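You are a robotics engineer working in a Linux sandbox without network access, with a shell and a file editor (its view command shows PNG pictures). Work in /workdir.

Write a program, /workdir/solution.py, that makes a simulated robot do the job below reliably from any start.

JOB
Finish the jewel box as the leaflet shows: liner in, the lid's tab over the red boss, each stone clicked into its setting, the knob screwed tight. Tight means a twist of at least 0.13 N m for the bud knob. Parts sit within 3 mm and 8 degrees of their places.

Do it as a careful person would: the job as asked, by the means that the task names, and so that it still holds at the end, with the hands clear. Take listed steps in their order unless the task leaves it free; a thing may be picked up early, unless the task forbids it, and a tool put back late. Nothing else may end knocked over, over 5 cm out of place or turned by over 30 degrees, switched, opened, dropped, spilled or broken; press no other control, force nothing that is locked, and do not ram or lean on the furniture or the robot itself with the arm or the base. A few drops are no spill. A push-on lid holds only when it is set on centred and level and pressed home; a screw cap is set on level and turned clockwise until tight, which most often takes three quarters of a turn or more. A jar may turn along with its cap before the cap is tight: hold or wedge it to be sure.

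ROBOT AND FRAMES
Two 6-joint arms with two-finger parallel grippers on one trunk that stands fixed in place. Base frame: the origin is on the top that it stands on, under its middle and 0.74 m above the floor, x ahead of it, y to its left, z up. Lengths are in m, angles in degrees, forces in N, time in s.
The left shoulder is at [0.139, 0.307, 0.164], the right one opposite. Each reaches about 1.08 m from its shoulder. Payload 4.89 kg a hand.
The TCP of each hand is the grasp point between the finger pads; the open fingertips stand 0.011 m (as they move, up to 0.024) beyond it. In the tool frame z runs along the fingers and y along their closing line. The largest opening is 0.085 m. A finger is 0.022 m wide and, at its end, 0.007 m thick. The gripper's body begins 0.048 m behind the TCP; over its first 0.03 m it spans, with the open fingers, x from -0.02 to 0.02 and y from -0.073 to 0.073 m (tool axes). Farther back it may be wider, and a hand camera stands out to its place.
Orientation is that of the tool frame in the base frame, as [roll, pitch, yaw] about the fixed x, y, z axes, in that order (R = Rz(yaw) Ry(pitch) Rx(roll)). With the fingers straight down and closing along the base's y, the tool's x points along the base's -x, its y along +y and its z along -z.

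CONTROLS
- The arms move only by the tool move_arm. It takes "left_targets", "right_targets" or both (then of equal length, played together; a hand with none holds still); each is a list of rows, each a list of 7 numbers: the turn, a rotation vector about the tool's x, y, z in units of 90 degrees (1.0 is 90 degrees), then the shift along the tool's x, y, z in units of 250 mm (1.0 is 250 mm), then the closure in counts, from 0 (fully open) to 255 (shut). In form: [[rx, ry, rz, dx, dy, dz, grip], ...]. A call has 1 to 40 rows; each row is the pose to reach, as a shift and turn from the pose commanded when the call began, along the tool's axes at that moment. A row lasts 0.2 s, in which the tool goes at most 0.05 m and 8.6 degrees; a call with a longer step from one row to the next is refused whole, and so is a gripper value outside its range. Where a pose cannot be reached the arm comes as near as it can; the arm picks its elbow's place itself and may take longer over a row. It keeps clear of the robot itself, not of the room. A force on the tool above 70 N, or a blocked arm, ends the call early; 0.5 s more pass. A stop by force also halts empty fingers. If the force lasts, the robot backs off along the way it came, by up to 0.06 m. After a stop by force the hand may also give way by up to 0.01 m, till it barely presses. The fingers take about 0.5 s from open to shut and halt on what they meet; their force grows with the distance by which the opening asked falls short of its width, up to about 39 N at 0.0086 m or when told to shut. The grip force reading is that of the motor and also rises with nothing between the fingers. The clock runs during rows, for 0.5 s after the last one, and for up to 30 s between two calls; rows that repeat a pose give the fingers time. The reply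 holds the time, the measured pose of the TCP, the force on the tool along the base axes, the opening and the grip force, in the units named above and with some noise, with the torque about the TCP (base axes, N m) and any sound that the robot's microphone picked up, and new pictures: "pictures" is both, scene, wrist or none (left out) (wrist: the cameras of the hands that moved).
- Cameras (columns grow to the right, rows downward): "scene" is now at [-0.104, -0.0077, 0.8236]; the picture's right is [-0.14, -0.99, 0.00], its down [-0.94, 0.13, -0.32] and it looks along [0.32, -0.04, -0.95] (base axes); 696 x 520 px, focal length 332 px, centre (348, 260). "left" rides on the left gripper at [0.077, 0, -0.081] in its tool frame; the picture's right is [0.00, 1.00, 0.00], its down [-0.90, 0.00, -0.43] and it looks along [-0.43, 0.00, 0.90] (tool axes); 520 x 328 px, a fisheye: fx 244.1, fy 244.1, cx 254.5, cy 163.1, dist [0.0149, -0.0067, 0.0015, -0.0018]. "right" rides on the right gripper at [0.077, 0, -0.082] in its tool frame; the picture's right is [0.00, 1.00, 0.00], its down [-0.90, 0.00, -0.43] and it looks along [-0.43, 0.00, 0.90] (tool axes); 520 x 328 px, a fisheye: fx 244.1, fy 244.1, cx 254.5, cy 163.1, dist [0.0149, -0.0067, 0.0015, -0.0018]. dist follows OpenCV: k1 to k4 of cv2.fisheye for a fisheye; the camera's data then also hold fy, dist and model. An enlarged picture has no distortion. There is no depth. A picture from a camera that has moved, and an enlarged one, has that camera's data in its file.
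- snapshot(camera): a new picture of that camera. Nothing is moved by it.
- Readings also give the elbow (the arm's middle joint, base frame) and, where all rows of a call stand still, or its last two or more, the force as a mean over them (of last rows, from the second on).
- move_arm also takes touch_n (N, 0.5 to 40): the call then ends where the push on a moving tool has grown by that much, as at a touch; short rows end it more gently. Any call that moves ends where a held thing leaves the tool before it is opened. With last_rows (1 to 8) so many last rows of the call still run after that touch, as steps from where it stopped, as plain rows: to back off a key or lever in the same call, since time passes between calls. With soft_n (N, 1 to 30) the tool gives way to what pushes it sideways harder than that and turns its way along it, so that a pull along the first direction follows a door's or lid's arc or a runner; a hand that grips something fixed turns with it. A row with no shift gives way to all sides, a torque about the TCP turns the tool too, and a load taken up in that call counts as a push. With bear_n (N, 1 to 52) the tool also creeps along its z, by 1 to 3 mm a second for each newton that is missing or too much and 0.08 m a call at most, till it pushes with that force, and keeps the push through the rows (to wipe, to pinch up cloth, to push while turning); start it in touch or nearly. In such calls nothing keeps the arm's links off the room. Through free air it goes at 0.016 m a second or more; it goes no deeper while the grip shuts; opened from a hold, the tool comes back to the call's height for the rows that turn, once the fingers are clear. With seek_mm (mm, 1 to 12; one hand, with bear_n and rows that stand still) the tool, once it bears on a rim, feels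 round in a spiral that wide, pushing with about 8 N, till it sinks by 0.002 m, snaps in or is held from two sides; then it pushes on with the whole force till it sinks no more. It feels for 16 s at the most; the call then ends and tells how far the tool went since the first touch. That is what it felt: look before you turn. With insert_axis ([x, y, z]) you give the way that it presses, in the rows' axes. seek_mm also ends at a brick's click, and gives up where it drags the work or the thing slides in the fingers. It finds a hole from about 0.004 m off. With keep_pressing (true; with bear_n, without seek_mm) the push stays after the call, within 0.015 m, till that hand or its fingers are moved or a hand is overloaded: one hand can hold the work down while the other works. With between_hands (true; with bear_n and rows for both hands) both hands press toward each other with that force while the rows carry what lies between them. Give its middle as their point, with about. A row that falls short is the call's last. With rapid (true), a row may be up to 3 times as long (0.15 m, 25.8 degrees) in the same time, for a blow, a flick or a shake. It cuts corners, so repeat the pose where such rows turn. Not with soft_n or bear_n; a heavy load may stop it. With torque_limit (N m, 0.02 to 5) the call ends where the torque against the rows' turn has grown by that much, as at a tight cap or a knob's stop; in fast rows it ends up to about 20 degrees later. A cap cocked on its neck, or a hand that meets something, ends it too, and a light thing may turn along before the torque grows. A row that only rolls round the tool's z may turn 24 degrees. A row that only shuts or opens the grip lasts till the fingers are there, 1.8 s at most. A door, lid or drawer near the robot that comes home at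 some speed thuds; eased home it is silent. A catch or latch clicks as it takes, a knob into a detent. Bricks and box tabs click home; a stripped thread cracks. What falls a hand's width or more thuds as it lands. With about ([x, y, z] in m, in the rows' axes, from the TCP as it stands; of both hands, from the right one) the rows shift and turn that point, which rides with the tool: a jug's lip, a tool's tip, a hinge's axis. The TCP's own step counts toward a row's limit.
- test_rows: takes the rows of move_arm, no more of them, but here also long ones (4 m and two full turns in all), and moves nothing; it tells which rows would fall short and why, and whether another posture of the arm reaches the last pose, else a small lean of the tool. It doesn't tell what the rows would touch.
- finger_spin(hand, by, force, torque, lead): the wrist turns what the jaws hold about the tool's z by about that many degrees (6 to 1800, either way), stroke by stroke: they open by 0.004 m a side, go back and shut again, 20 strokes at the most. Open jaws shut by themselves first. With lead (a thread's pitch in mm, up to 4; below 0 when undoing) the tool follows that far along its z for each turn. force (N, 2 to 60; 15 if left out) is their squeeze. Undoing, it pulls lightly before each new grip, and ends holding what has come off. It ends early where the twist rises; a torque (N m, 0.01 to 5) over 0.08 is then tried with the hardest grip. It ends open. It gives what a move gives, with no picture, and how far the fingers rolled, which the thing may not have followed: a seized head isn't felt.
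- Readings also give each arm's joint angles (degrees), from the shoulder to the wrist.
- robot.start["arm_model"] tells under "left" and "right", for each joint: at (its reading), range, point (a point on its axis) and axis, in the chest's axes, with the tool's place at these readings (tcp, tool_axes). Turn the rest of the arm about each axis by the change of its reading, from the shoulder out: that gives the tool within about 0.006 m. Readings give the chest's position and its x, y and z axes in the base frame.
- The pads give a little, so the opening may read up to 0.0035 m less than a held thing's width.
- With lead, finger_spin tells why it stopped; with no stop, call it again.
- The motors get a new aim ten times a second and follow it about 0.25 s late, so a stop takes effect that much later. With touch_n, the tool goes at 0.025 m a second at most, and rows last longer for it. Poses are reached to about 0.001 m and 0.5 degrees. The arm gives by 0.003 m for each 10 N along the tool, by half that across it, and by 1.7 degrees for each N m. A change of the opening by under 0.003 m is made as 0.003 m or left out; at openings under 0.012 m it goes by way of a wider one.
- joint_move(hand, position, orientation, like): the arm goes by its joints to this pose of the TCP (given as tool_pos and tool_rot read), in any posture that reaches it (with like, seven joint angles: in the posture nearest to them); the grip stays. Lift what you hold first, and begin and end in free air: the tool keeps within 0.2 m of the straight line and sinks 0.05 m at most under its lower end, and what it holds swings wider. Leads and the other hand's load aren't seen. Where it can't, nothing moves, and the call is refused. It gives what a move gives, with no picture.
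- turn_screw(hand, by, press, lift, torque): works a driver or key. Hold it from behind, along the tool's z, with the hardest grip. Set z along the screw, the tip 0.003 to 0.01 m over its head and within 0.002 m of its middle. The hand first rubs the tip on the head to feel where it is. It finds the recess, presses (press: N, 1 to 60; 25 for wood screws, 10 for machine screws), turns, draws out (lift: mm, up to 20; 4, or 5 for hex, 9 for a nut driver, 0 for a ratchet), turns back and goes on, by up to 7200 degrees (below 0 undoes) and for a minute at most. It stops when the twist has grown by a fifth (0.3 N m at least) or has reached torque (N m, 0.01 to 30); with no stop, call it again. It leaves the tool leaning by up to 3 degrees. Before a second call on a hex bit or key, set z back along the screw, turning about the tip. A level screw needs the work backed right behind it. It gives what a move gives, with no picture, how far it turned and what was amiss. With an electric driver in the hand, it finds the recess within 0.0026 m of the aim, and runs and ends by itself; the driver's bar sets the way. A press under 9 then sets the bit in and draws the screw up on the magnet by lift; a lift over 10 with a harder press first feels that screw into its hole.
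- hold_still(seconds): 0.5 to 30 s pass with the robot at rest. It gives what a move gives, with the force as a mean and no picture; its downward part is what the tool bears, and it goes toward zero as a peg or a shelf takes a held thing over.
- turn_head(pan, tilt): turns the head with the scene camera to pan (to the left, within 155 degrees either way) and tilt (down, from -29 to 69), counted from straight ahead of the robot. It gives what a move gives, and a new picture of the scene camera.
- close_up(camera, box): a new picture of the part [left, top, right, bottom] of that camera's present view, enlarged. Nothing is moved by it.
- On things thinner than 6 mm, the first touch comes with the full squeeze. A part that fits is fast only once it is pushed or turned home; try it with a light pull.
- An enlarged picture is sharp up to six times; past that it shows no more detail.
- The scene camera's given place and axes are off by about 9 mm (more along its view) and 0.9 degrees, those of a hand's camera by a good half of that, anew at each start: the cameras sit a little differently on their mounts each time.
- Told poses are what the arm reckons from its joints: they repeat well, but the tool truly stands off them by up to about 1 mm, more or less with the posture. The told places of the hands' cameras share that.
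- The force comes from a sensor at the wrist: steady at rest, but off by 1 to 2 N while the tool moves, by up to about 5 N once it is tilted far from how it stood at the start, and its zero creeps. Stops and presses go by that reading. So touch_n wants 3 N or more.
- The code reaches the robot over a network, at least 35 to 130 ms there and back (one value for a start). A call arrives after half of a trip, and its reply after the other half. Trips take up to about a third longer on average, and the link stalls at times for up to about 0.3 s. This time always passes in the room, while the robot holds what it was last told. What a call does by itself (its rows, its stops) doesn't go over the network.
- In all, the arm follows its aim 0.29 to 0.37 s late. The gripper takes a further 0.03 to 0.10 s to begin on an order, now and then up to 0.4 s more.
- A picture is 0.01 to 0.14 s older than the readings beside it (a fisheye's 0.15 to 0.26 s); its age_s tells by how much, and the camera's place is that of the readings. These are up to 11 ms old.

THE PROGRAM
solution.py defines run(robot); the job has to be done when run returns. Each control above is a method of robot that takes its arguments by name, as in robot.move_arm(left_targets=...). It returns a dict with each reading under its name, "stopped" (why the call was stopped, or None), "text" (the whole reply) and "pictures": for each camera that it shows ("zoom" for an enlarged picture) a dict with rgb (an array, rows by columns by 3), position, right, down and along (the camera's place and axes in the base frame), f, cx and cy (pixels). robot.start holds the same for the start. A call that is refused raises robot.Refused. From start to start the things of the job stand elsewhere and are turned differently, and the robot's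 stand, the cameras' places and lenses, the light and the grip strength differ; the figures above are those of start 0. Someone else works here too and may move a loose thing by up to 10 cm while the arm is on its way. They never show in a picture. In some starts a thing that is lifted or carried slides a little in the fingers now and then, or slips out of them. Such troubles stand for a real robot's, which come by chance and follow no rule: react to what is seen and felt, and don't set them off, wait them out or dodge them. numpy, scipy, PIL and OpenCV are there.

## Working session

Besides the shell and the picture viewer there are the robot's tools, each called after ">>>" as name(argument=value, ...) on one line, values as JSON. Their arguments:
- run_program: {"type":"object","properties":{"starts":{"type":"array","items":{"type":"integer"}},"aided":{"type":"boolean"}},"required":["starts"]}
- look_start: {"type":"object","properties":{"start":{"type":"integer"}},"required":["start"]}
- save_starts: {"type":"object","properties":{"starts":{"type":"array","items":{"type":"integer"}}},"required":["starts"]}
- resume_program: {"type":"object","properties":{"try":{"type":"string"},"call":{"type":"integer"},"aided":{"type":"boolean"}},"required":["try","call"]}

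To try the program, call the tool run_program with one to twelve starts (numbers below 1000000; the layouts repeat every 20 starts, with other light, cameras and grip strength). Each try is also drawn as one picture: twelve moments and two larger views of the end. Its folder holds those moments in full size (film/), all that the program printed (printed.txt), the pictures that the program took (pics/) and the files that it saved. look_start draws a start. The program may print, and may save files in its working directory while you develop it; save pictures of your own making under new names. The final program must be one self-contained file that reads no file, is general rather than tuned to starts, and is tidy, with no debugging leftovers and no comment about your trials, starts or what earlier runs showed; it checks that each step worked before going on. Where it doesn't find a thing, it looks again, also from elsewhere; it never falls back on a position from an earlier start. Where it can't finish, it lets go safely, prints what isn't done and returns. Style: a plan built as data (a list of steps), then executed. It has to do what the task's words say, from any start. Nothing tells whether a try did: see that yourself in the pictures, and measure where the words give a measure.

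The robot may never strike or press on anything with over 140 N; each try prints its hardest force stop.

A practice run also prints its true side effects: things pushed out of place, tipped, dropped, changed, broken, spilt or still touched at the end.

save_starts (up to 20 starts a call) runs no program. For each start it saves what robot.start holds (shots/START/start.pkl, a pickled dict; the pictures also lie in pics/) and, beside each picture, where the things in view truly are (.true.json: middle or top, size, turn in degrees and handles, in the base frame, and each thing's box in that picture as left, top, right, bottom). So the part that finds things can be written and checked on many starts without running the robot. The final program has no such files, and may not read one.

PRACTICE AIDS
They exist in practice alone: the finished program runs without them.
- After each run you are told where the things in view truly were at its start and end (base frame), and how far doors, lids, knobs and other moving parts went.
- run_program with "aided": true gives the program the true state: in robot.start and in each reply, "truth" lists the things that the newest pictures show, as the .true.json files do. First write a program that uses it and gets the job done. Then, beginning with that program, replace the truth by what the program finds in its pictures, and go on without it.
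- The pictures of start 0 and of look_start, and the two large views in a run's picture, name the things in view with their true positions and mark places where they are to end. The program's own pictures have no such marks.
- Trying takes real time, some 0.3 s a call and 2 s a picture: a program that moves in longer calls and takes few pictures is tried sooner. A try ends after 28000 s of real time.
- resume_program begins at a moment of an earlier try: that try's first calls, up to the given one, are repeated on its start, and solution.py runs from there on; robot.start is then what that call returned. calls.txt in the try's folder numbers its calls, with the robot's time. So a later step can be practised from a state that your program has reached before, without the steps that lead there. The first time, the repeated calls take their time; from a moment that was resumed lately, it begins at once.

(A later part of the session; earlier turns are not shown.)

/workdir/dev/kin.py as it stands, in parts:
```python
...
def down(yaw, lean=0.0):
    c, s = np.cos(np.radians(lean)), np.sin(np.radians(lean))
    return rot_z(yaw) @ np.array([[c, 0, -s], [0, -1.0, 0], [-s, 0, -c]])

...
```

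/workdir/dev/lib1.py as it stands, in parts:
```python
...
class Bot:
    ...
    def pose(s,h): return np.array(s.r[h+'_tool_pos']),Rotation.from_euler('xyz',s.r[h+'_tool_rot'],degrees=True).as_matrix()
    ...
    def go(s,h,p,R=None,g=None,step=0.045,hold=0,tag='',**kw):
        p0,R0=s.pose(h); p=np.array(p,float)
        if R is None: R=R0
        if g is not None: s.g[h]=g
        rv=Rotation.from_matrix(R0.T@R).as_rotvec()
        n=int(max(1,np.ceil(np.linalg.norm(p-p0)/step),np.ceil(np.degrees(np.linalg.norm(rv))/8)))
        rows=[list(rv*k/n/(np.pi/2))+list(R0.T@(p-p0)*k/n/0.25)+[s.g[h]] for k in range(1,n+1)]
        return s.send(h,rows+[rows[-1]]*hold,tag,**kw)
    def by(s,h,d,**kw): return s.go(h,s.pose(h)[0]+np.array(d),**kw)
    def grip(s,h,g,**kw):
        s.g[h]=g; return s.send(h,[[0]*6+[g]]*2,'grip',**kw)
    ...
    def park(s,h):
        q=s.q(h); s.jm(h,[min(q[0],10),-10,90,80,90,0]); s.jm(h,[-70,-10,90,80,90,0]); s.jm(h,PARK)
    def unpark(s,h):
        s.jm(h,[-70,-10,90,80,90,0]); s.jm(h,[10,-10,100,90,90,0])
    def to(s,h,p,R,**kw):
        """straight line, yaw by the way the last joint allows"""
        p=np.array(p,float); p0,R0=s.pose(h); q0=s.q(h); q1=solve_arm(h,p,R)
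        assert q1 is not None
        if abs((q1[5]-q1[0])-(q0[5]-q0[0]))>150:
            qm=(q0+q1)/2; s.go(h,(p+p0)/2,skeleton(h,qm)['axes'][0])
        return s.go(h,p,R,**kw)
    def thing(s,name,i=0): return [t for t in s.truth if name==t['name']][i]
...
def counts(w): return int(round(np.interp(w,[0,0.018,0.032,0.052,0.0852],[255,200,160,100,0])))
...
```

View /workdir/tmp/m.png

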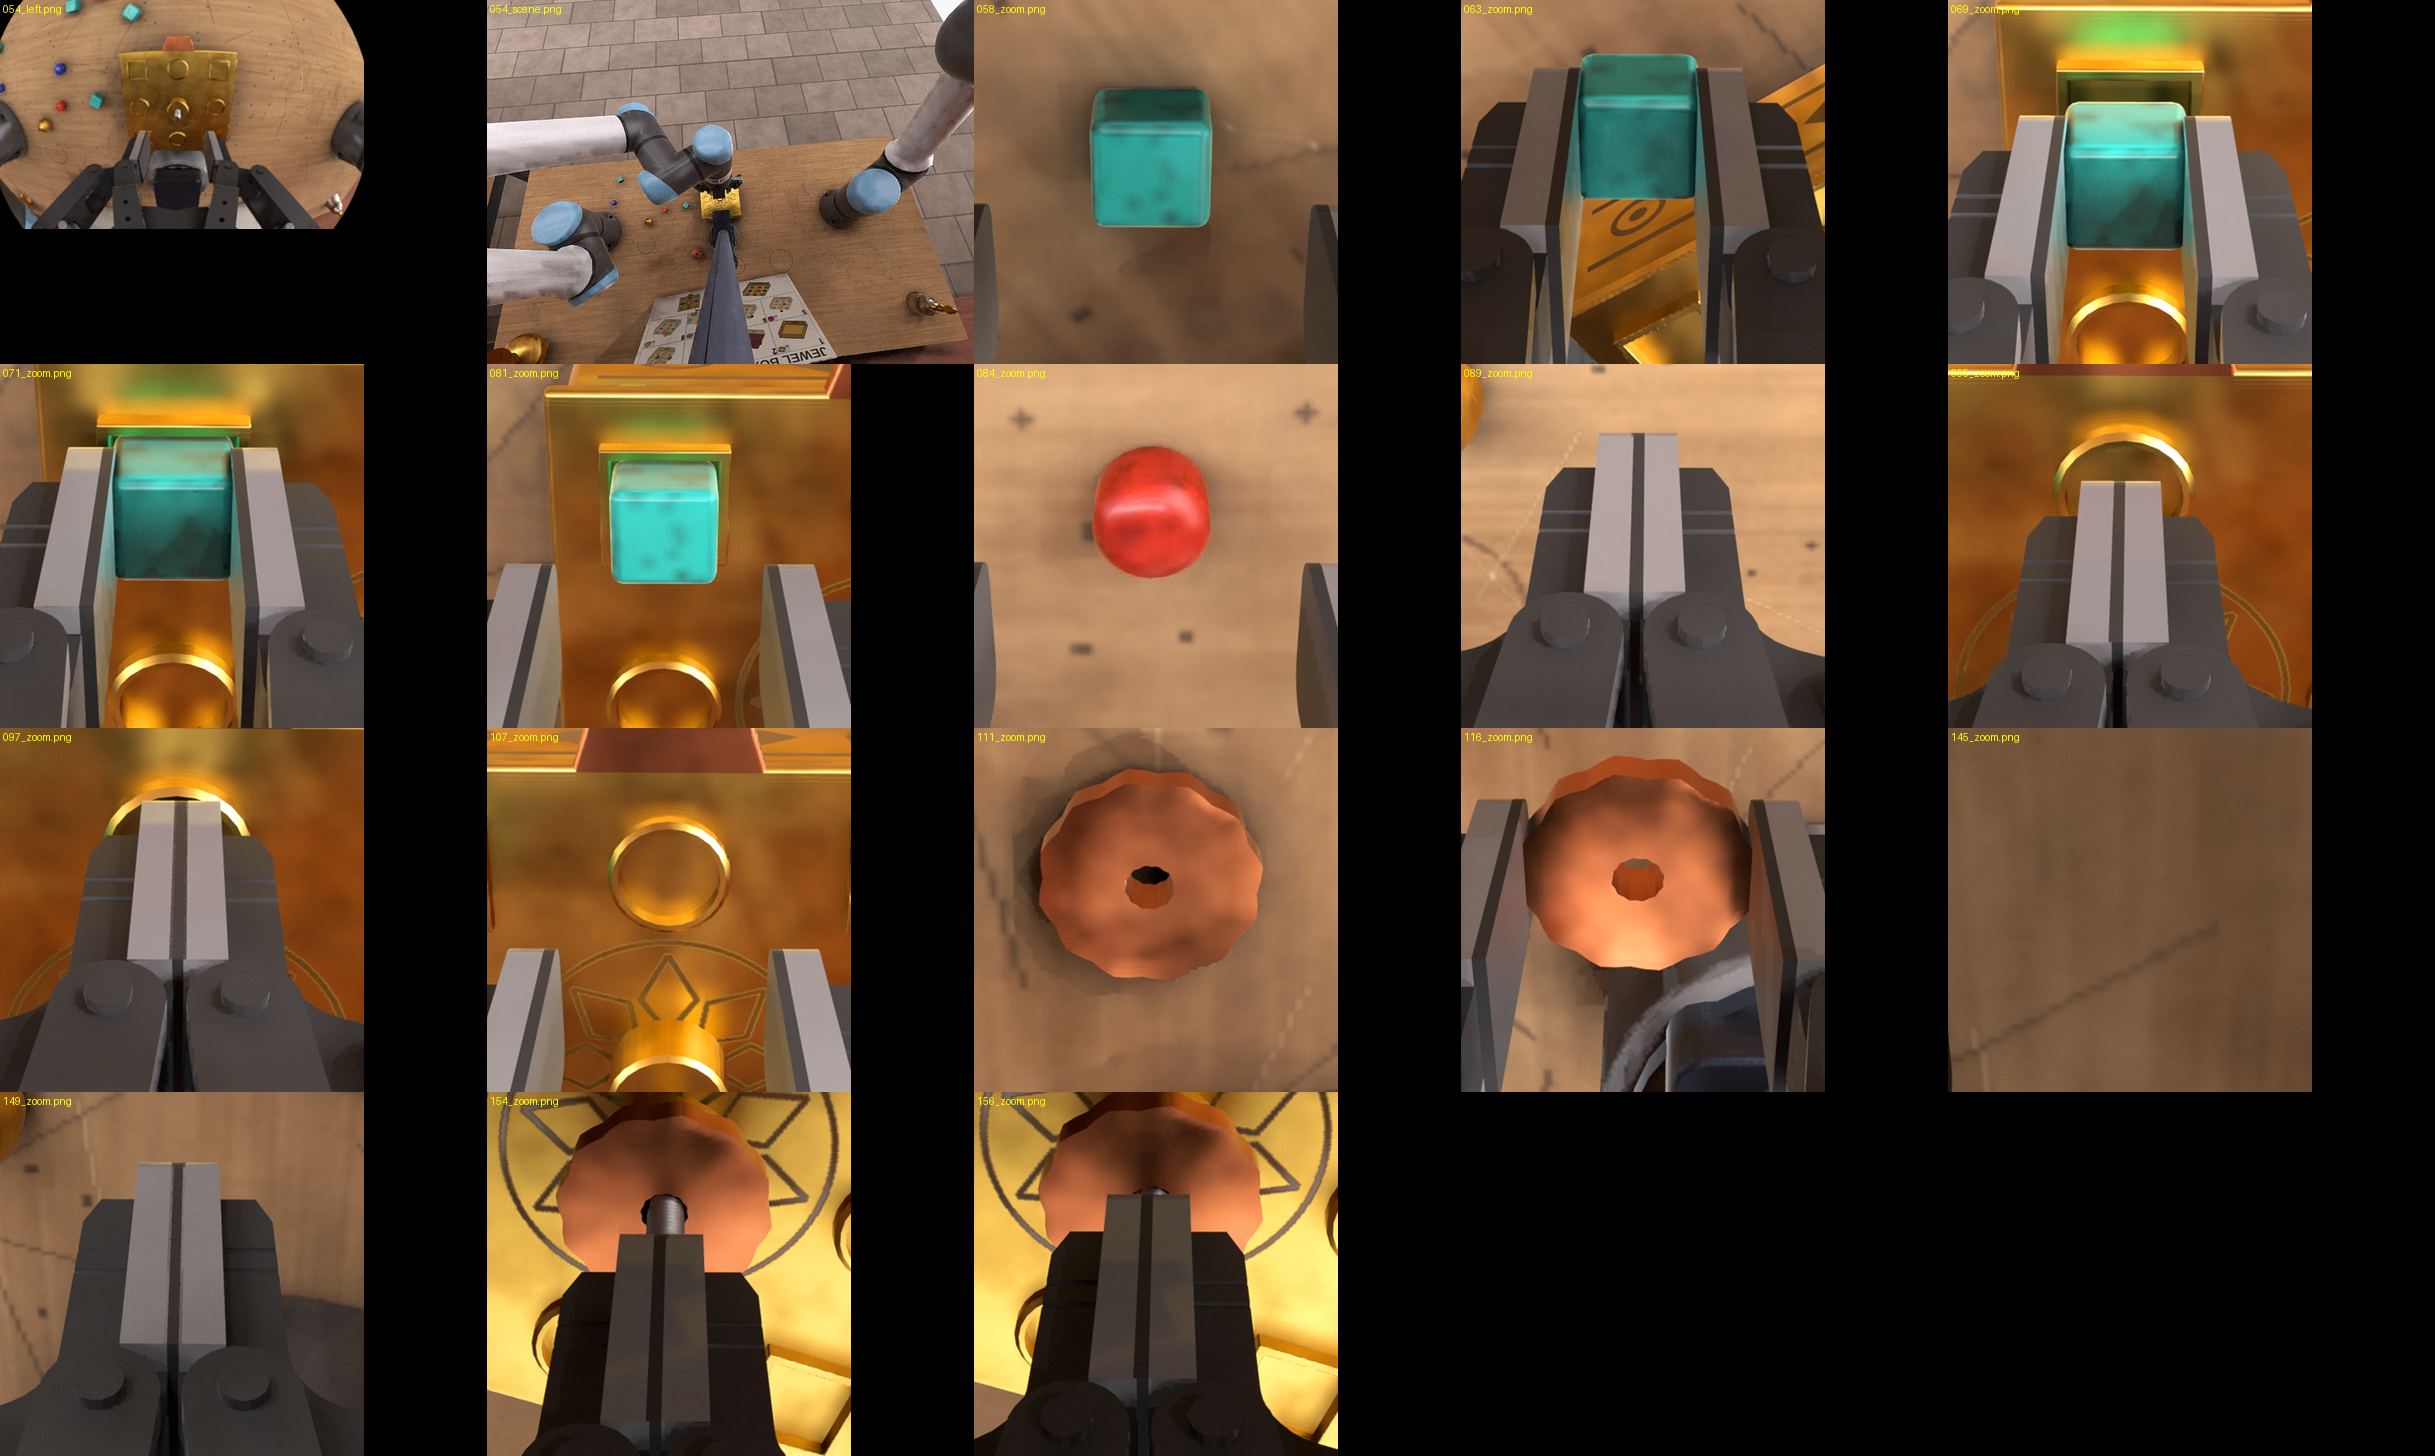

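```bash
cd /workdir; cut -c1-230 runs/011_start1/printed.txt | sed -n 1,75p; cat dev/e2.py | head -50
```

```text
 l 70.2  [0.1265, 0.1212, 0.1091] [180.0, 0.2, 55.4] F [-0.3, -0.4, 0.4] M [0.05, -0.08, 0.02] w 0.04 0.2 
 l 71.2  [0.1271, 0.1216, 0.0607] [179.8, -0.3, 54.7] F [0.2, -0.1, 0.8] M [0.02, 0.0, 0.02] w 0.04 0.1 
 l 72.4  [0.1271, 0.1203, 0.0292] [-179.7, 0.0, 55.2] F [-0.1, -0.1, 0.7] M [0.01, -0.02, -0.01] w 0.04 0.0 
grip l 73.6  [0.127, 0.1204, 0.0293] [-179.7, 0.0, 55.2] F [0.2, -0.2, 0.3] M [0.01, 0.01, -0.02] w 0.018 45.1 
 l 74.9  [0.1269, 0.1208, 0.1048] [180.0, 0.2, 55.2] F [0.5, -0.1, 0.4] M [0.02, 0.08, 0.0] w 0.018 45.0 
 l 77.1  [0.1758, 0.0446, 0.0989] [179.8, 0.0, -0.1] F [-0.3, -0.1, -0.1] M [0.0, -0.03, 0.02] w 0.018 44.5 
settle l 78.0  [0.1761, 0.045, 0.0825] [180.0, 0.1, 0.0] F [0.1, -0.1, 0.1] M [0.01, 0.02, -0.02] w 0.018 44.7 
settle l 78.8  [0.176, 0.0451, 0.0826] [180.0, 0.1, 0.0] F [0.3, 0.0, 0.2] M [0.0, 0.04, -0.02] w 0.018 44.4 
settle l 79.7  [0.1761, 0.045, 0.0814] [180.0, 0.1, 0.0] F [0.3, -0.1, 0.5] M [0.01, 0.04, -0.02] w 0.018 44.6 
stone l 81.0 TOUCH [0.1758, 0.0454, 0.0735] [-179.9, 0.1, 0.0] F [-0.2, -0.2, -2.6] M [0.08, -0.07, 0.03] w 0.018 44.9 {'heard': 'snap'}
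bear5 l 82.6  [0.1758, 0.0453, 0.0735] [-179.8, 0.0, 0.0] F [-1.4, 1.7, 5.5] M [0.11, 0.01, 0.02] w 0.018 44.9 
bear10 l 84.1  [0.1758, 0.0453, 0.0735] [-179.8, 0.0, 0.0] F [-1.9, 2.4, 8.4] M [0.12, 0.01, 0.02] w 0.018 44.5 
bear15 l 85.5  [0.1758, 0.0452, 0.0735] [-179.8, 0.0, 0.0] F [-3.1, 3.6, 14.0] M [0.18, 0.01, 0.02] w 0.018 44.7 
bear20 l 87.0  [0.1759, 0.0452, 0.0734] [-179.8, 0.0, 0.0] F [-3.7, 4.9, 19.6] M [0.19, 0.07, 0.01] w 0.018 44.9 
bear30 l 88.5  [0.1759, 0.0451, 0.0734] [-179.8, 0.0, 0.0] F [-5.3, 7.0, 28.0] M [0.26, 0.07, 0.03] w 0.018 44.8 
grip l 90.2  [0.1759, 0.045, 0.0734] [-179.9, 0.0, 0.0] F [-0.5, 0.1, -0.1] M [0.0, -0.08, 0.02] w 0.0296 0.1 
 l 91.0  [0.1757, 0.0455, 0.1036] [-179.9, 0.0, 0.0] F [0.1, -0.2, -0.2] M [0.01, 0.01, -0.02] w 0.0296 0.0 
 l 92.7  [0.118, 0.1958, 0.1095] [180.0, 0.0, 0.0] F [0.6, -0.8, 0.0] M [0.1, 0.06, 0.03] w 0.0396 0.0 
 l 93.8  [0.1189, 0.1962, 0.0603] [-179.8, -0.1, 0.0] F [0.2, -0.4, 0.7] M [0.04, 0.04, 0.03] w 0.0396 0.0 
 l 94.9  [0.1179, 0.1959, 0.0479] [-179.9, -0.2, 0.0] F [0.3, 0.3, 0.4] M [-0.04, 0.05, 0.02] w 0.0396 0.0 {'left hand out of reach, approached as far as the arm can': "row 2 (row 2: the arm would meet the robot's body; short by 0
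grip l 96.2  [0.1179, 0.1959, 0.0479] [-179.9, -0.2, 0.0] F [0.1, 0.4, 0.4] M [-0.05, 0.03, 0.02] w 0.0 36.1 
 l 97.5  [0.1177, 0.1964, 0.1228] [180.0, -0.3, 0.0] F [0.1, -0.4, 0.1] M [0.06, 0.02, -0.02] w 0.0 35.8 
 l 99.2  [0.1763, -0.0002, 0.1093] [-179.6, -0.2, 0.0] F [-0.1, -0.4, 0.0] M [0.03, -0.01, 0.0] w 0.0 35.9 
settle l 100.2  [0.1754, -0.0001, 0.0821] [179.7, 0.4, 0.0] F [0.3, -0.3, 0.1] M [0.03, 0.04, 0.03] w 0.0 36.2 
settle l 101.1  [0.1764, -0.0004, 0.0825] [-179.9, -0.2, 0.0] F [-0.1, -0.5, 0.4] M [0.04, -0.04, 0.01] w 0.0 36.5 
settle l 101.9  [0.1764, 0.0007, 0.0815] [179.7, 0.4, 0.0] F [-0.1, -0.8, -0.2] M [0.1, -0.04, 0.01] w 0.0 36.3 
stone l 103.5 TOUCH [0.1767, -0.0007, 0.0717] [-179.9, -0.2, 0.0] F [0.2, -0.5, 1.0] M [0.01, -0.01, 0.02] w 0.0 35.2 
bear5 l 105.0  [0.1763, -0.0007, 0.0716] [-179.9, -0.2, 0.0] F [0.1, 0.1, 3.5] M [0.06, 0.03, 0.03] w 0.0 34.8 
bear10 l 106.5  [0.1763, -0.0006, 0.0716] [179.9, -0.1, 0.0] F [-1.0, -1.5, 8.5] M [0.04, 0.07, 0.05] w 0.0 35.2 
bear15 l 108.0  [0.1763, -0.0007, 0.0716] [-179.9, -0.1, 0.0] F [-1.3, 2.7, 14.6] M [0.14, 0.11, 0.01] w 0.0 34.5 
bear20 l 109.5  [0.1763, -0.0006, 0.0715] [179.9, -0.1, 0.0] F [-2.2, 1.3, 19.6] M [0.09, 0.16, 0.02] w 0.0 35.0 
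bear30 l 110.9  [0.1763, -0.0007, 0.0715] [179.9, -0.1, 0.0] F [-3.8, 3.8, 30.5] M [0.18, 0.2, 0.02] w 0.0 35.4 
grip l 113.0  [0.1763, -0.0008, 0.0716] [-179.9, -0.2, 0.0] F [0.1, -0.3, 0.3] M [0.05, 0.0, 0.0] w 0.03 0.1 
 l 114.1  [0.1765, 0.0002, 0.111] [-180.0, -0.2, 0.0] F [0.5, -0.6, -0.1] M [0.04, 0.06, -0.01] w 0.03 0.0 
 l 116.0  [0.0998, 0.12, 0.1196] [-179.7, 0.2, 45.1] F [0.1, -0.6, 0.0] M [0.06, 0.01, 0.02] w 0.03 0.1 
 l 117.9  [-0.0418, 0.094, 0.1105] [179.6, 0.2, 90.1] F [0.6, -0.4, -0.1] M [0.04, 0.08, 0.01] w 0.05 0.1 
 l 119.0  [-0.0405, 0.0941, 0.0597] [-179.8, -0.3, 90.0] F [0.3, -0.3, 0.2] M [0.06, 0.02, 0.01] w 0.05 0.1 
 l 120.1  [-0.0407, 0.0942, 0.0241] [179.8, 0.2, 90.0] F [0.1, -0.4, 0.9] M [0.05, 0.01, 0.02] w 0.05 0.0 
grip l 121.4  [-0.0407, 0.0943, 0.0242] [179.8, 0.2, 90.0] F [0.3, -0.2, 0.2] M [0.04, 0.06, 0.03] w 0.034 44.7 
 l 122.7  [-0.0405, 0.0939, 0.0998] [179.8, 0.2, 90.0] F [0.1, -0.2, -0.8] M [0.02, 0.0, -0.01] w 0.034 44.2 
 l 124.6  [0.1, 0.1192, 0.119] [-179.7, -0.1, 45.0] F [-0.4, 0.2, -0.5] M [-0.06, -0.08, 0.02] w 0.034 44.6 
 l 126.8  [0.1302, -0.0, 0.1206] [179.8, 0.2, -0.4] F [0.2, 0.1, -0.7] M [-0.04, 0.03, -0.01] w 0.034 44.7 
settle l 127.7  [0.1319, -0.0001, 0.1037] [179.9, -0.2, 0.0] F [0.0, -0.3, -0.3] M [0.05, -0.02, 0.01] w 0.034 44.7 
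settle l 128.6  [0.1304, 0.0002, 0.1049] [179.9, -0.2, 0.0] F [0.3, -0.2, -0.5] M [0.03, 0.04, 0.01] w 0.034 44.5 
settle l 129.4  [0.1315, -0.0002, 0.1034] [-180.0, 0.3, 0.0] F [-0.1, -0.4, -0.4] M [0.06, -0.02, 0.02] w 0.034 44.4 
collar l 131.4 TOUCH [0.1311, 0.0005, 0.0813] [179.9, 0.3, 0.0] F [0.2, -0.8, 1.1] M [0.06, 0.02, 0.01] w 0.034 45.0 
grip l 132.8  [0.1311, 0.0005, 0.0812] [-180.0, 0.3, 0.0] F [0.4, -0.4, 0.6] M [0.05, 0.04, 0.01] w 0.0448 0.2 
 l 133.8  [0.1309, 0.0006, 0.1314] [-179.8, 0.1, 0.0] F [0.3, -0.2, -0.5] M [0.02, 0.06, 0.0] w 0.0448 0.0 
def run(robot):
    b=Bot(robot); h='left'
    b.r=robot.hold_still(seconds=0.5)
    b.g[h]=counts(0.045)
    bx=np.array([0.131,0,0])
    def pick(c,yaw,z,w=0.04):
        c=np.array(c)
        b.to(h,c+[0,0,0.11],down(yaw),g=counts(w))
        b.go(h,c+[0,0,0.06],down(yaw))
        b.zoom(h,c+[0,0,0.007],40)
        b.go(h,c+[0,0,z],down(yaw),step=0.02)
        b.grip(h,255)
        b.by(h,[0,0,0.075],step=0.03)
        b.zoom(h,b.pose(h)[0]-[0,0,0.02],45)
    def settle(p,R):
        for i in range(3):
            b.go(h,p,R,tag='settle')
    pick([0.127,0.121,0],55,0.0295)
    p=bx+[0.045,0.045,0]
    b.go(h,p+[0,0,0.1],down(0))
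    settle(p+[0,0,0.082],down(0))
    b.zoom(h,p+[0,0,0.05],45)
    b.go(h,p+[0,0,0.06],down(0),touch_n=3,tag='stone')
    b.zoom(h,p+[0,0,0.05],45)
    for f in (5,10,15,20,30): b.send(h,[[0]*6+[255]]*4,'bear%d'%f,bear_n=f)
    b.grip(h,counts(0.03))
    b.by(h,[0,0,0.04]); b.zoom(h,p+[0,0,0.05],45)
    pick([0.118,0.196,0],0,0.0295)
    p=bx+[0.045,0.0,0]
    b.go(h,p+[0,0,0.11],down(0))
    settle(p+[0,0,0.082],down(0))
    b.zoom(h,p+[0,0,0.05],45)
    b.go(h,p+[0,0,0.06],down(0),touch_n=3,tag='stone')
    b.zoom(h,p+[0,0,0.05],45)
    for f in (5,10,15,20,30): b.send(h,[[0]*6+[255]]*4,'bear%d'%f,bear_n=f)
    b.grip(h,counts(0.03))
    b.by(h,[0,0,0.05]); b.zoom(h,p+[0,0,0.05],45)
    b.go(h,[0.1,0.12,0.12],down(45))
    pick([-0.041,0.094,0],90,0.0245,0.05)
    b.go(h,[0.1,0.12,0.12],down(45))
    b.go(h,bx+[0,0,0.12],down(0))
    settle(bx+[0,0,0.104],down(0))
    b.zoom(h,bx+[0,0,0.075],45)
    b.go(h,bx+[0,0,0.075],down(0),touch_n=3,tag='collar')
    b.zoom(h,bx+[0,0,0.07],45)
    b.grip(h,counts(0.045))
    b.by(h,[0,0,0.05]); b.zoom(h,bx+[0,0,0.06],45)
```

```bash
cd /workdir; cat > dev/e6.py <<'E'
def run(robot):
    b=Bot(robot); h='right'
    b.park('left')
    b.to(h,[0.2,0.0,0.13],down(0))
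    rng=np.random.default_rng(0)
    T=[np.array([0.176,0.0,0.11])+rng.uniform(-1,1,3)*s for s in [0.02]*6+[0.002]*6]
    R=down(0)
    def err(p):
        P,Q=b.pose(h); return np.round((P-p)*1e3,1), np.degrees(Rotation.from_matrix(Q@R.T).as_rotvec()).round(1)
    def mv(p0,R0,p,n=1,**kw):
        rv=Rotation.from_matrix(R0.T@R).as_rotvec()
        b.r=robot.move_arm(right_targets=[list(rv*k/n/(np.pi/2))+list(R0.T@(p-p0)*k/n/0.25)+[0] for k in range(1,n+1)],**kw)
    p0,R0=b.pose(h); mv(p0,R0,T[0],3); p0=T[0]
    for p in T:
        mv(p0,R,p,2); print('tracked',np.round((p-p0)*1e3,1),*err(p)); p0=p
    for p in T:
        p0,R0=b.pose(h); mv(p0,R0,p,2); print('measured',np.round((p-p0)*1e3,1),*err(p))
    for p in T[:6]:
        p0,R0=b.pose(h); mv(p0,R0,p,12); print('slow',np.round((p-p0)*1e3,1),*err(p))
    p0,R0=b.pose(h); mv(p0,R0,T[0]+[0,0,0.03],3); p0=T[0]+[0,0,0.03]; print('up',*err(p0))
    for i in range(6):
        p=p0-[0,0,0.005]; mv(p0,R,p,1); print('down tracked',*err(p)); p0=p
    for i in range(3):
        b.r=robot.hold_still(seconds=1); print('still',*err(p))
    for i in range(3):
        mv(p,R,p,1); print('zero',*err(p))
E
cat dev/kin.py dev/lib1.py dev/e6.py > solution.py
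```

```text
(no output)
```

>>> run_program(starts=[1], aided=true)

```text
start 1: the program ran to its end; ended at 71 s after 49 calls; force stops 0; side effects: none; picture: runs/016_start1/film.png
truly, at the start (base frame, m): velvet liner middle [0.218, -0.179, 0.013], turned 53.0 degrees; jewel box lid middle [0.027, -0.201, 0.02], turned 87.0 degrees; lotus collar middle [-0.041, 0.094, 0.004], turned 71.0 degrees; square turquoise stone middle [0.127, 0.121, 0.007], turned 55.0 degrees; square turquoise stone middle [0.246, 0.058, 0.007], turned 141.0 degrees; square turquoise stone middle [0.271, 0.146, 0.007], turned 91.0 degrees; square turquoise stone middle [0.248, 0.357, 0.007], turned 120.0 degrees; round coral stone middle [0.282, 0.101, 0.008], turned 45.0 degrees; round coral stone middle [0.118, 0.196, 0.008], turned 133.0 degrees; round lapis stone middle [0.18, 0.181, 0.008], turned 96.0 degrees; round lapis stone middle [0.163, 0.375, 0.008], turned 116.0 degrees; bud knob middle [0.081, 0.251, 0.014], turned 89.0 degrees; jewel box middle [0.131, 0.0, 0.02], turned 90.0 degrees
truly, at the end (base frame, m): velvet liner middle [0.218, -0.179, 0.013], turned 53.0 degrees; jewel box lid middle [0.027, -0.201, 0.02], turned 87.0 degrees; lotus collar middle [-0.041, 0.094, 0.004], turned 71.0 degrees; square turquoise stone middle [0.127, 0.121, 0.007], turned 55.0 degrees; square turquoise stone middle [0.246, 0.058, 0.007], turned 141.0 degrees; square turquoise stone middle [0.271, 0.146, 0.007], turned 91.0 degrees; square turquoise stone middle [0.248, 0.357, 0.007], turned 120.0 degrees; round coral stone middle [0.282, 0.101, 0.008], turned 45.0 degrees; round coral stone middle [0.118, 0.196, 0.008], turned 133.0 degrees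; round lapis stone middle [0.18, 0.181, 0.008], turned 96.0 degrees; round lapis stone middle [0.163, 0.375, 0.008], turned 116.0 degrees; bud knob middle [0.081, 0.251, 0.014], turned 89.0 degrees; jewel box middle [0.131, 0.0, 0.02], turned 90.0 degrees; leaflet middle [-0.241, 0.011, 0.133], turned 94.0 degrees
180.0, 0.0, -89.8] F [0.0, 0.5, 0.4] M [-0.06, 0.01, 0.02] w 0.0852 0.0 
 r 11.8  [0.2002, 0.0006, 0.1302] [179.9, -0.1, -0.3] F [0.4, 0.6, 0.1] M [-0.08, 0.07, 0.0] w 0.0852 0.0 
tracked [0. 0. 0.] [-0.2 -0.4 -0.1] [-0.1 -0.   0.1]
tracked [-24.8  21.7  34.9] [-0.2  0.1  0.4] [-0.2 -0.1  0.1]
tracked [ 23.6  -3.4 -14.8] [ 0.4 -0.6 -0.2] [-0.1 -0.   0.1]
tracked [ 13.1   3.5 -21.6] [0.2 0.1 0.8] [-0.2 -0.   0.1]
tracked [ -3.1 -31.3  29.1] [ 0.1 -0.7  0.2] [ 0.2 -0.1  0.1]
tracked [-27.3  33.2  -7.5] [0.1 0.2 0.1] [-0.1 -0.1  0.1]
tracked [ 12.2 -14.8  -3.5] [ 0.  -0.3  0.6] [0.1 0.  0.1]
tracked [-0.7  1.   2.5] [-0.1  0.2  0.2] [ 0.1 -0.1  0.1]
tracked [ 2.  -1.1  1.4] [-0.1 -0.1 -0.1] [0.1 0.  0.1]
tracked [ 1.5  1.2 -1.4] [-0.1 -0.2  0.1] [0.  0.  0.1]
tracked [-1.2 -1.2 -2.1] [-0.3 -0.2  0.1] [0.  0.  0.1]
tracked [0.1 0.5 0.7] [-0.3 -0.6  0.3] [ 0.1 -0.1  0.1]
measured [  4.9  -8.7 -17.9] [ 0.3  0.3 -0.2] [0.1 0.  0.1]
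measured [-25.1  21.4  35.1] [-0.2 -0.2  0.8] [ 0.  -0.2  0.1]
measured [ 23.8  -3.1 -15.6] [ 0.3  0.2 -1. ] [ 0.1  0.5 -0.4]
measured [ 12.8   3.2 -20.6] [-0.3 -0.3  0.7] [-0.4 -0.   0.1]
measured [ -2.8 -31.   28.4] [ 0.5  0.4 -1. ] [ 0.2 -0.1  0.1]
measured [-27.8  32.8  -6.5] [-1.2 -0.2  0. ] [ 0.  -0.2  0.1]
measured [ 13.4 -14.6  -3.6] [0.3 0.  0.5] [0.2 0.  0.1]
measured [-1.  1.  2.] [1.2 0.3 0.4] [-0.4 -0.1 -0.4]
measured [ 0.8 -1.5  1. ] [-0.9  0.2 -0.2] [0.2 0.4 0.1]
measured [ 2.3  1.  -1.2] [-0.1 -0.2 -0. ] [ 0.1 -0.1  0.1]
measured [-1.  -0.9 -2.1] [ 0.8 -0.2 -0.1] [ 0.1 -0.1  0.1]
measured [-0.7  0.7  0.8] [0.2 0.7 0.5] [-0.3 -0.1 -0.3]
slow [  4.4 -10.  -18.1] [-0.4 -0.5 -0.6] [ 0.1 -0.1  0.1]
slow [-24.4  22.2  35.5] [-0.3  0.3 -0. ] [0.1 0.4 0.1]
slow [ 23.9  -3.6 -14.8] [ 0.  -0.4  0.2] [ 0.1 -0.1  0.1]
slow [ 13.1   3.8 -21.8] [ 0.2 -0.2  0.4] [ 0.1 -0.1  0.1]
slow [ -3.3 -31.1  28.7] [ 0.  -0.  -0.3] [-0.3  0.  -0.4]
slow [-27.3  33.2  -7.2] [-0.2  0.3 -0.1] [ 0.  -0.1  0.1]
up [ 0.   0.2 -0.1] [ 0.1 -0.1  0.1]
down tracked [0.1 0.2 0.5] [ 0.  -0.1  0.1]
down tracked [-0.2  0.2  0.3] [ 0.1 -0.1  0.1]
down tracked [ 0.   0.4 -0.1] [ 0.  -0.1  0.1]
down tracked [ 0.1  0.2 -0.3] [ 0.  -0.1  0.1]
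down tracked [0.1 0.1 0.1] [ 0.  -0.1  0.1]
down tracked [ 0.3  0.2 -0.2] [ 0.  -0.1  0.1]
still [ 0.3  0.1 -0.1] [ 0.  -0.1  0.1]
still [ 0.3  0.1 -0.1] [ 0.  -0.1  0.1]
still [ 0.3  0.1 -0.1] [ 0.  -0.1  0.1]
zero [ 0.3  0.1 -0.1] [ 0.  -0.1  0.1]
zero [ 0.3  0.1 -0.1] [ 0.  -0.1  0.1]
zero [ 0.3  0.1 -0.1] [ 0.  -0.1  0.1]
```

```bash
cd /workdir; cat > dev/e7.py <<'E'
def run(robot):
    b=Bot(robot)
    out=[]
    def shot(h,box,tag):
        r=robot.close_up(camera=h,box=box)
        out.append(dict(pic=r['pictures']['zoom'],hand=h,tag=tag,pose=b.pose(h) if h!='scene' else None,width=b.r.get(h+'_width'),truth=r.get('truth')))
    Bot.say=lambda s,h,tag='': print(s.r['stopped']) if s.r['stopped'] or 'out of reach' in s.r['text'] else None
    b.park('right'); b.park('left')
    s=robot.start['pictures']['scene']; A=np.column_stack([s['right'],s['down'],s['along']])
    for y0,y1 in ((-0.05,0.46),(-0.46,0.05)):
        c=(np.array([[x,y,0] for x in (-0.14,0.38) for y in (y0,y1)])-s['position'])@A
        uv=c[:,:2]/c[:,2:]*s['f']+[s['cx'],s['cy']]
        shot('scene',[int(v) for v in np.r_[uv.min(0),uv.max(0)]],'scene')
    CAL=((0.21,0.10,0.11,110),(0.15,0.10,0.19,200),(0.15,0.18,0.11,290),(0.21,0.18,0.19,380))
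    h='left'; b.unpark(h)
    for x,y,z,yaw in CAL:
        b.to(h,[x,-y,z],down(-yaw),hold=2); shot(h,[110,0,400,240],'cal')
    B=[150,40,360,250]
    c=np.array(b.thing('velvet liner')['centre'])*[1,1,0]; y=b.thing('velvet liner')['yaw']
    b.to(h,c+[0,0,0.11],down(y),hold=2); shot(h,B,'liner')
    b.to(h,c+[0,0,0.11],down(y+150),hold=2); shot(h,B,'liner')
    b.to(h,c+[0,0,0.14],down(30))
    c=np.array(b.thing('jewel box lid')['centre'])*[1,1,0]; y=b.thing('jewel box lid')['yaw']-90
    b.to(h,c+[0,0,0.14],down(0))
    b.to(h,c+[0,0,0.09],down(0),hold=2); shot(h,B,'lid')
    b.to(h,c+[0,0,0.14],down(0))
    b.to(h,[0.2,-0.15,0.15],down(0))
    bx=np.array(b.thing('jewel box')['centre'])*[1,1,0]
    b.to(h,bx+[0.02,0,0.14],down(0),hold=2); shot(h,B,'box')
    b.to(h,bx+[0.02,0,0.14],down(90),hold=2); shot(h,B,'box')
    b.go(h,[0.4,0.2,0.25],down(120))
    b.park('left')
    b.unpark('right'); h='right'
    for x,y,z,yaw in CAL:
        b.to(h,[x,y,z],down(yaw),hold=2); shot(h,[110,0,400,240],'cal')
    b.grip(h,counts(0.04))
    T=out[0]['truth']
    for name in ('square turquoise stone','round coral stone','round lapis stone','lotus collar','bud knob'):
        for t in T:
            c=np.array(t['centre'])*[1,1,0]
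            if t['name']==name and c[0]>0.05 and 0.04<c[1] and np.hypot(c[0]-0.06,c[1]-0.42)>0.19 and np.hypot(*c[:2])>0.15 and np.abs(c-bx).max()>0.12:
                b.to(h,c+[0,0,0.12],down(360))
                for yaw in (360,200 if c[0]>0.14 else 280):
                    b.to(h,c+[0,0,0.065],down(yaw),hold=2); shot(h,B,name)
                b.by(h,[0,0,0.06]); break
    import pickle; pickle.dump(out,open('views.pkl','wb'))
E
cat dev/kin.py dev/lib1.py dev/e7.py > solution.py
```

```text
(no output)
```

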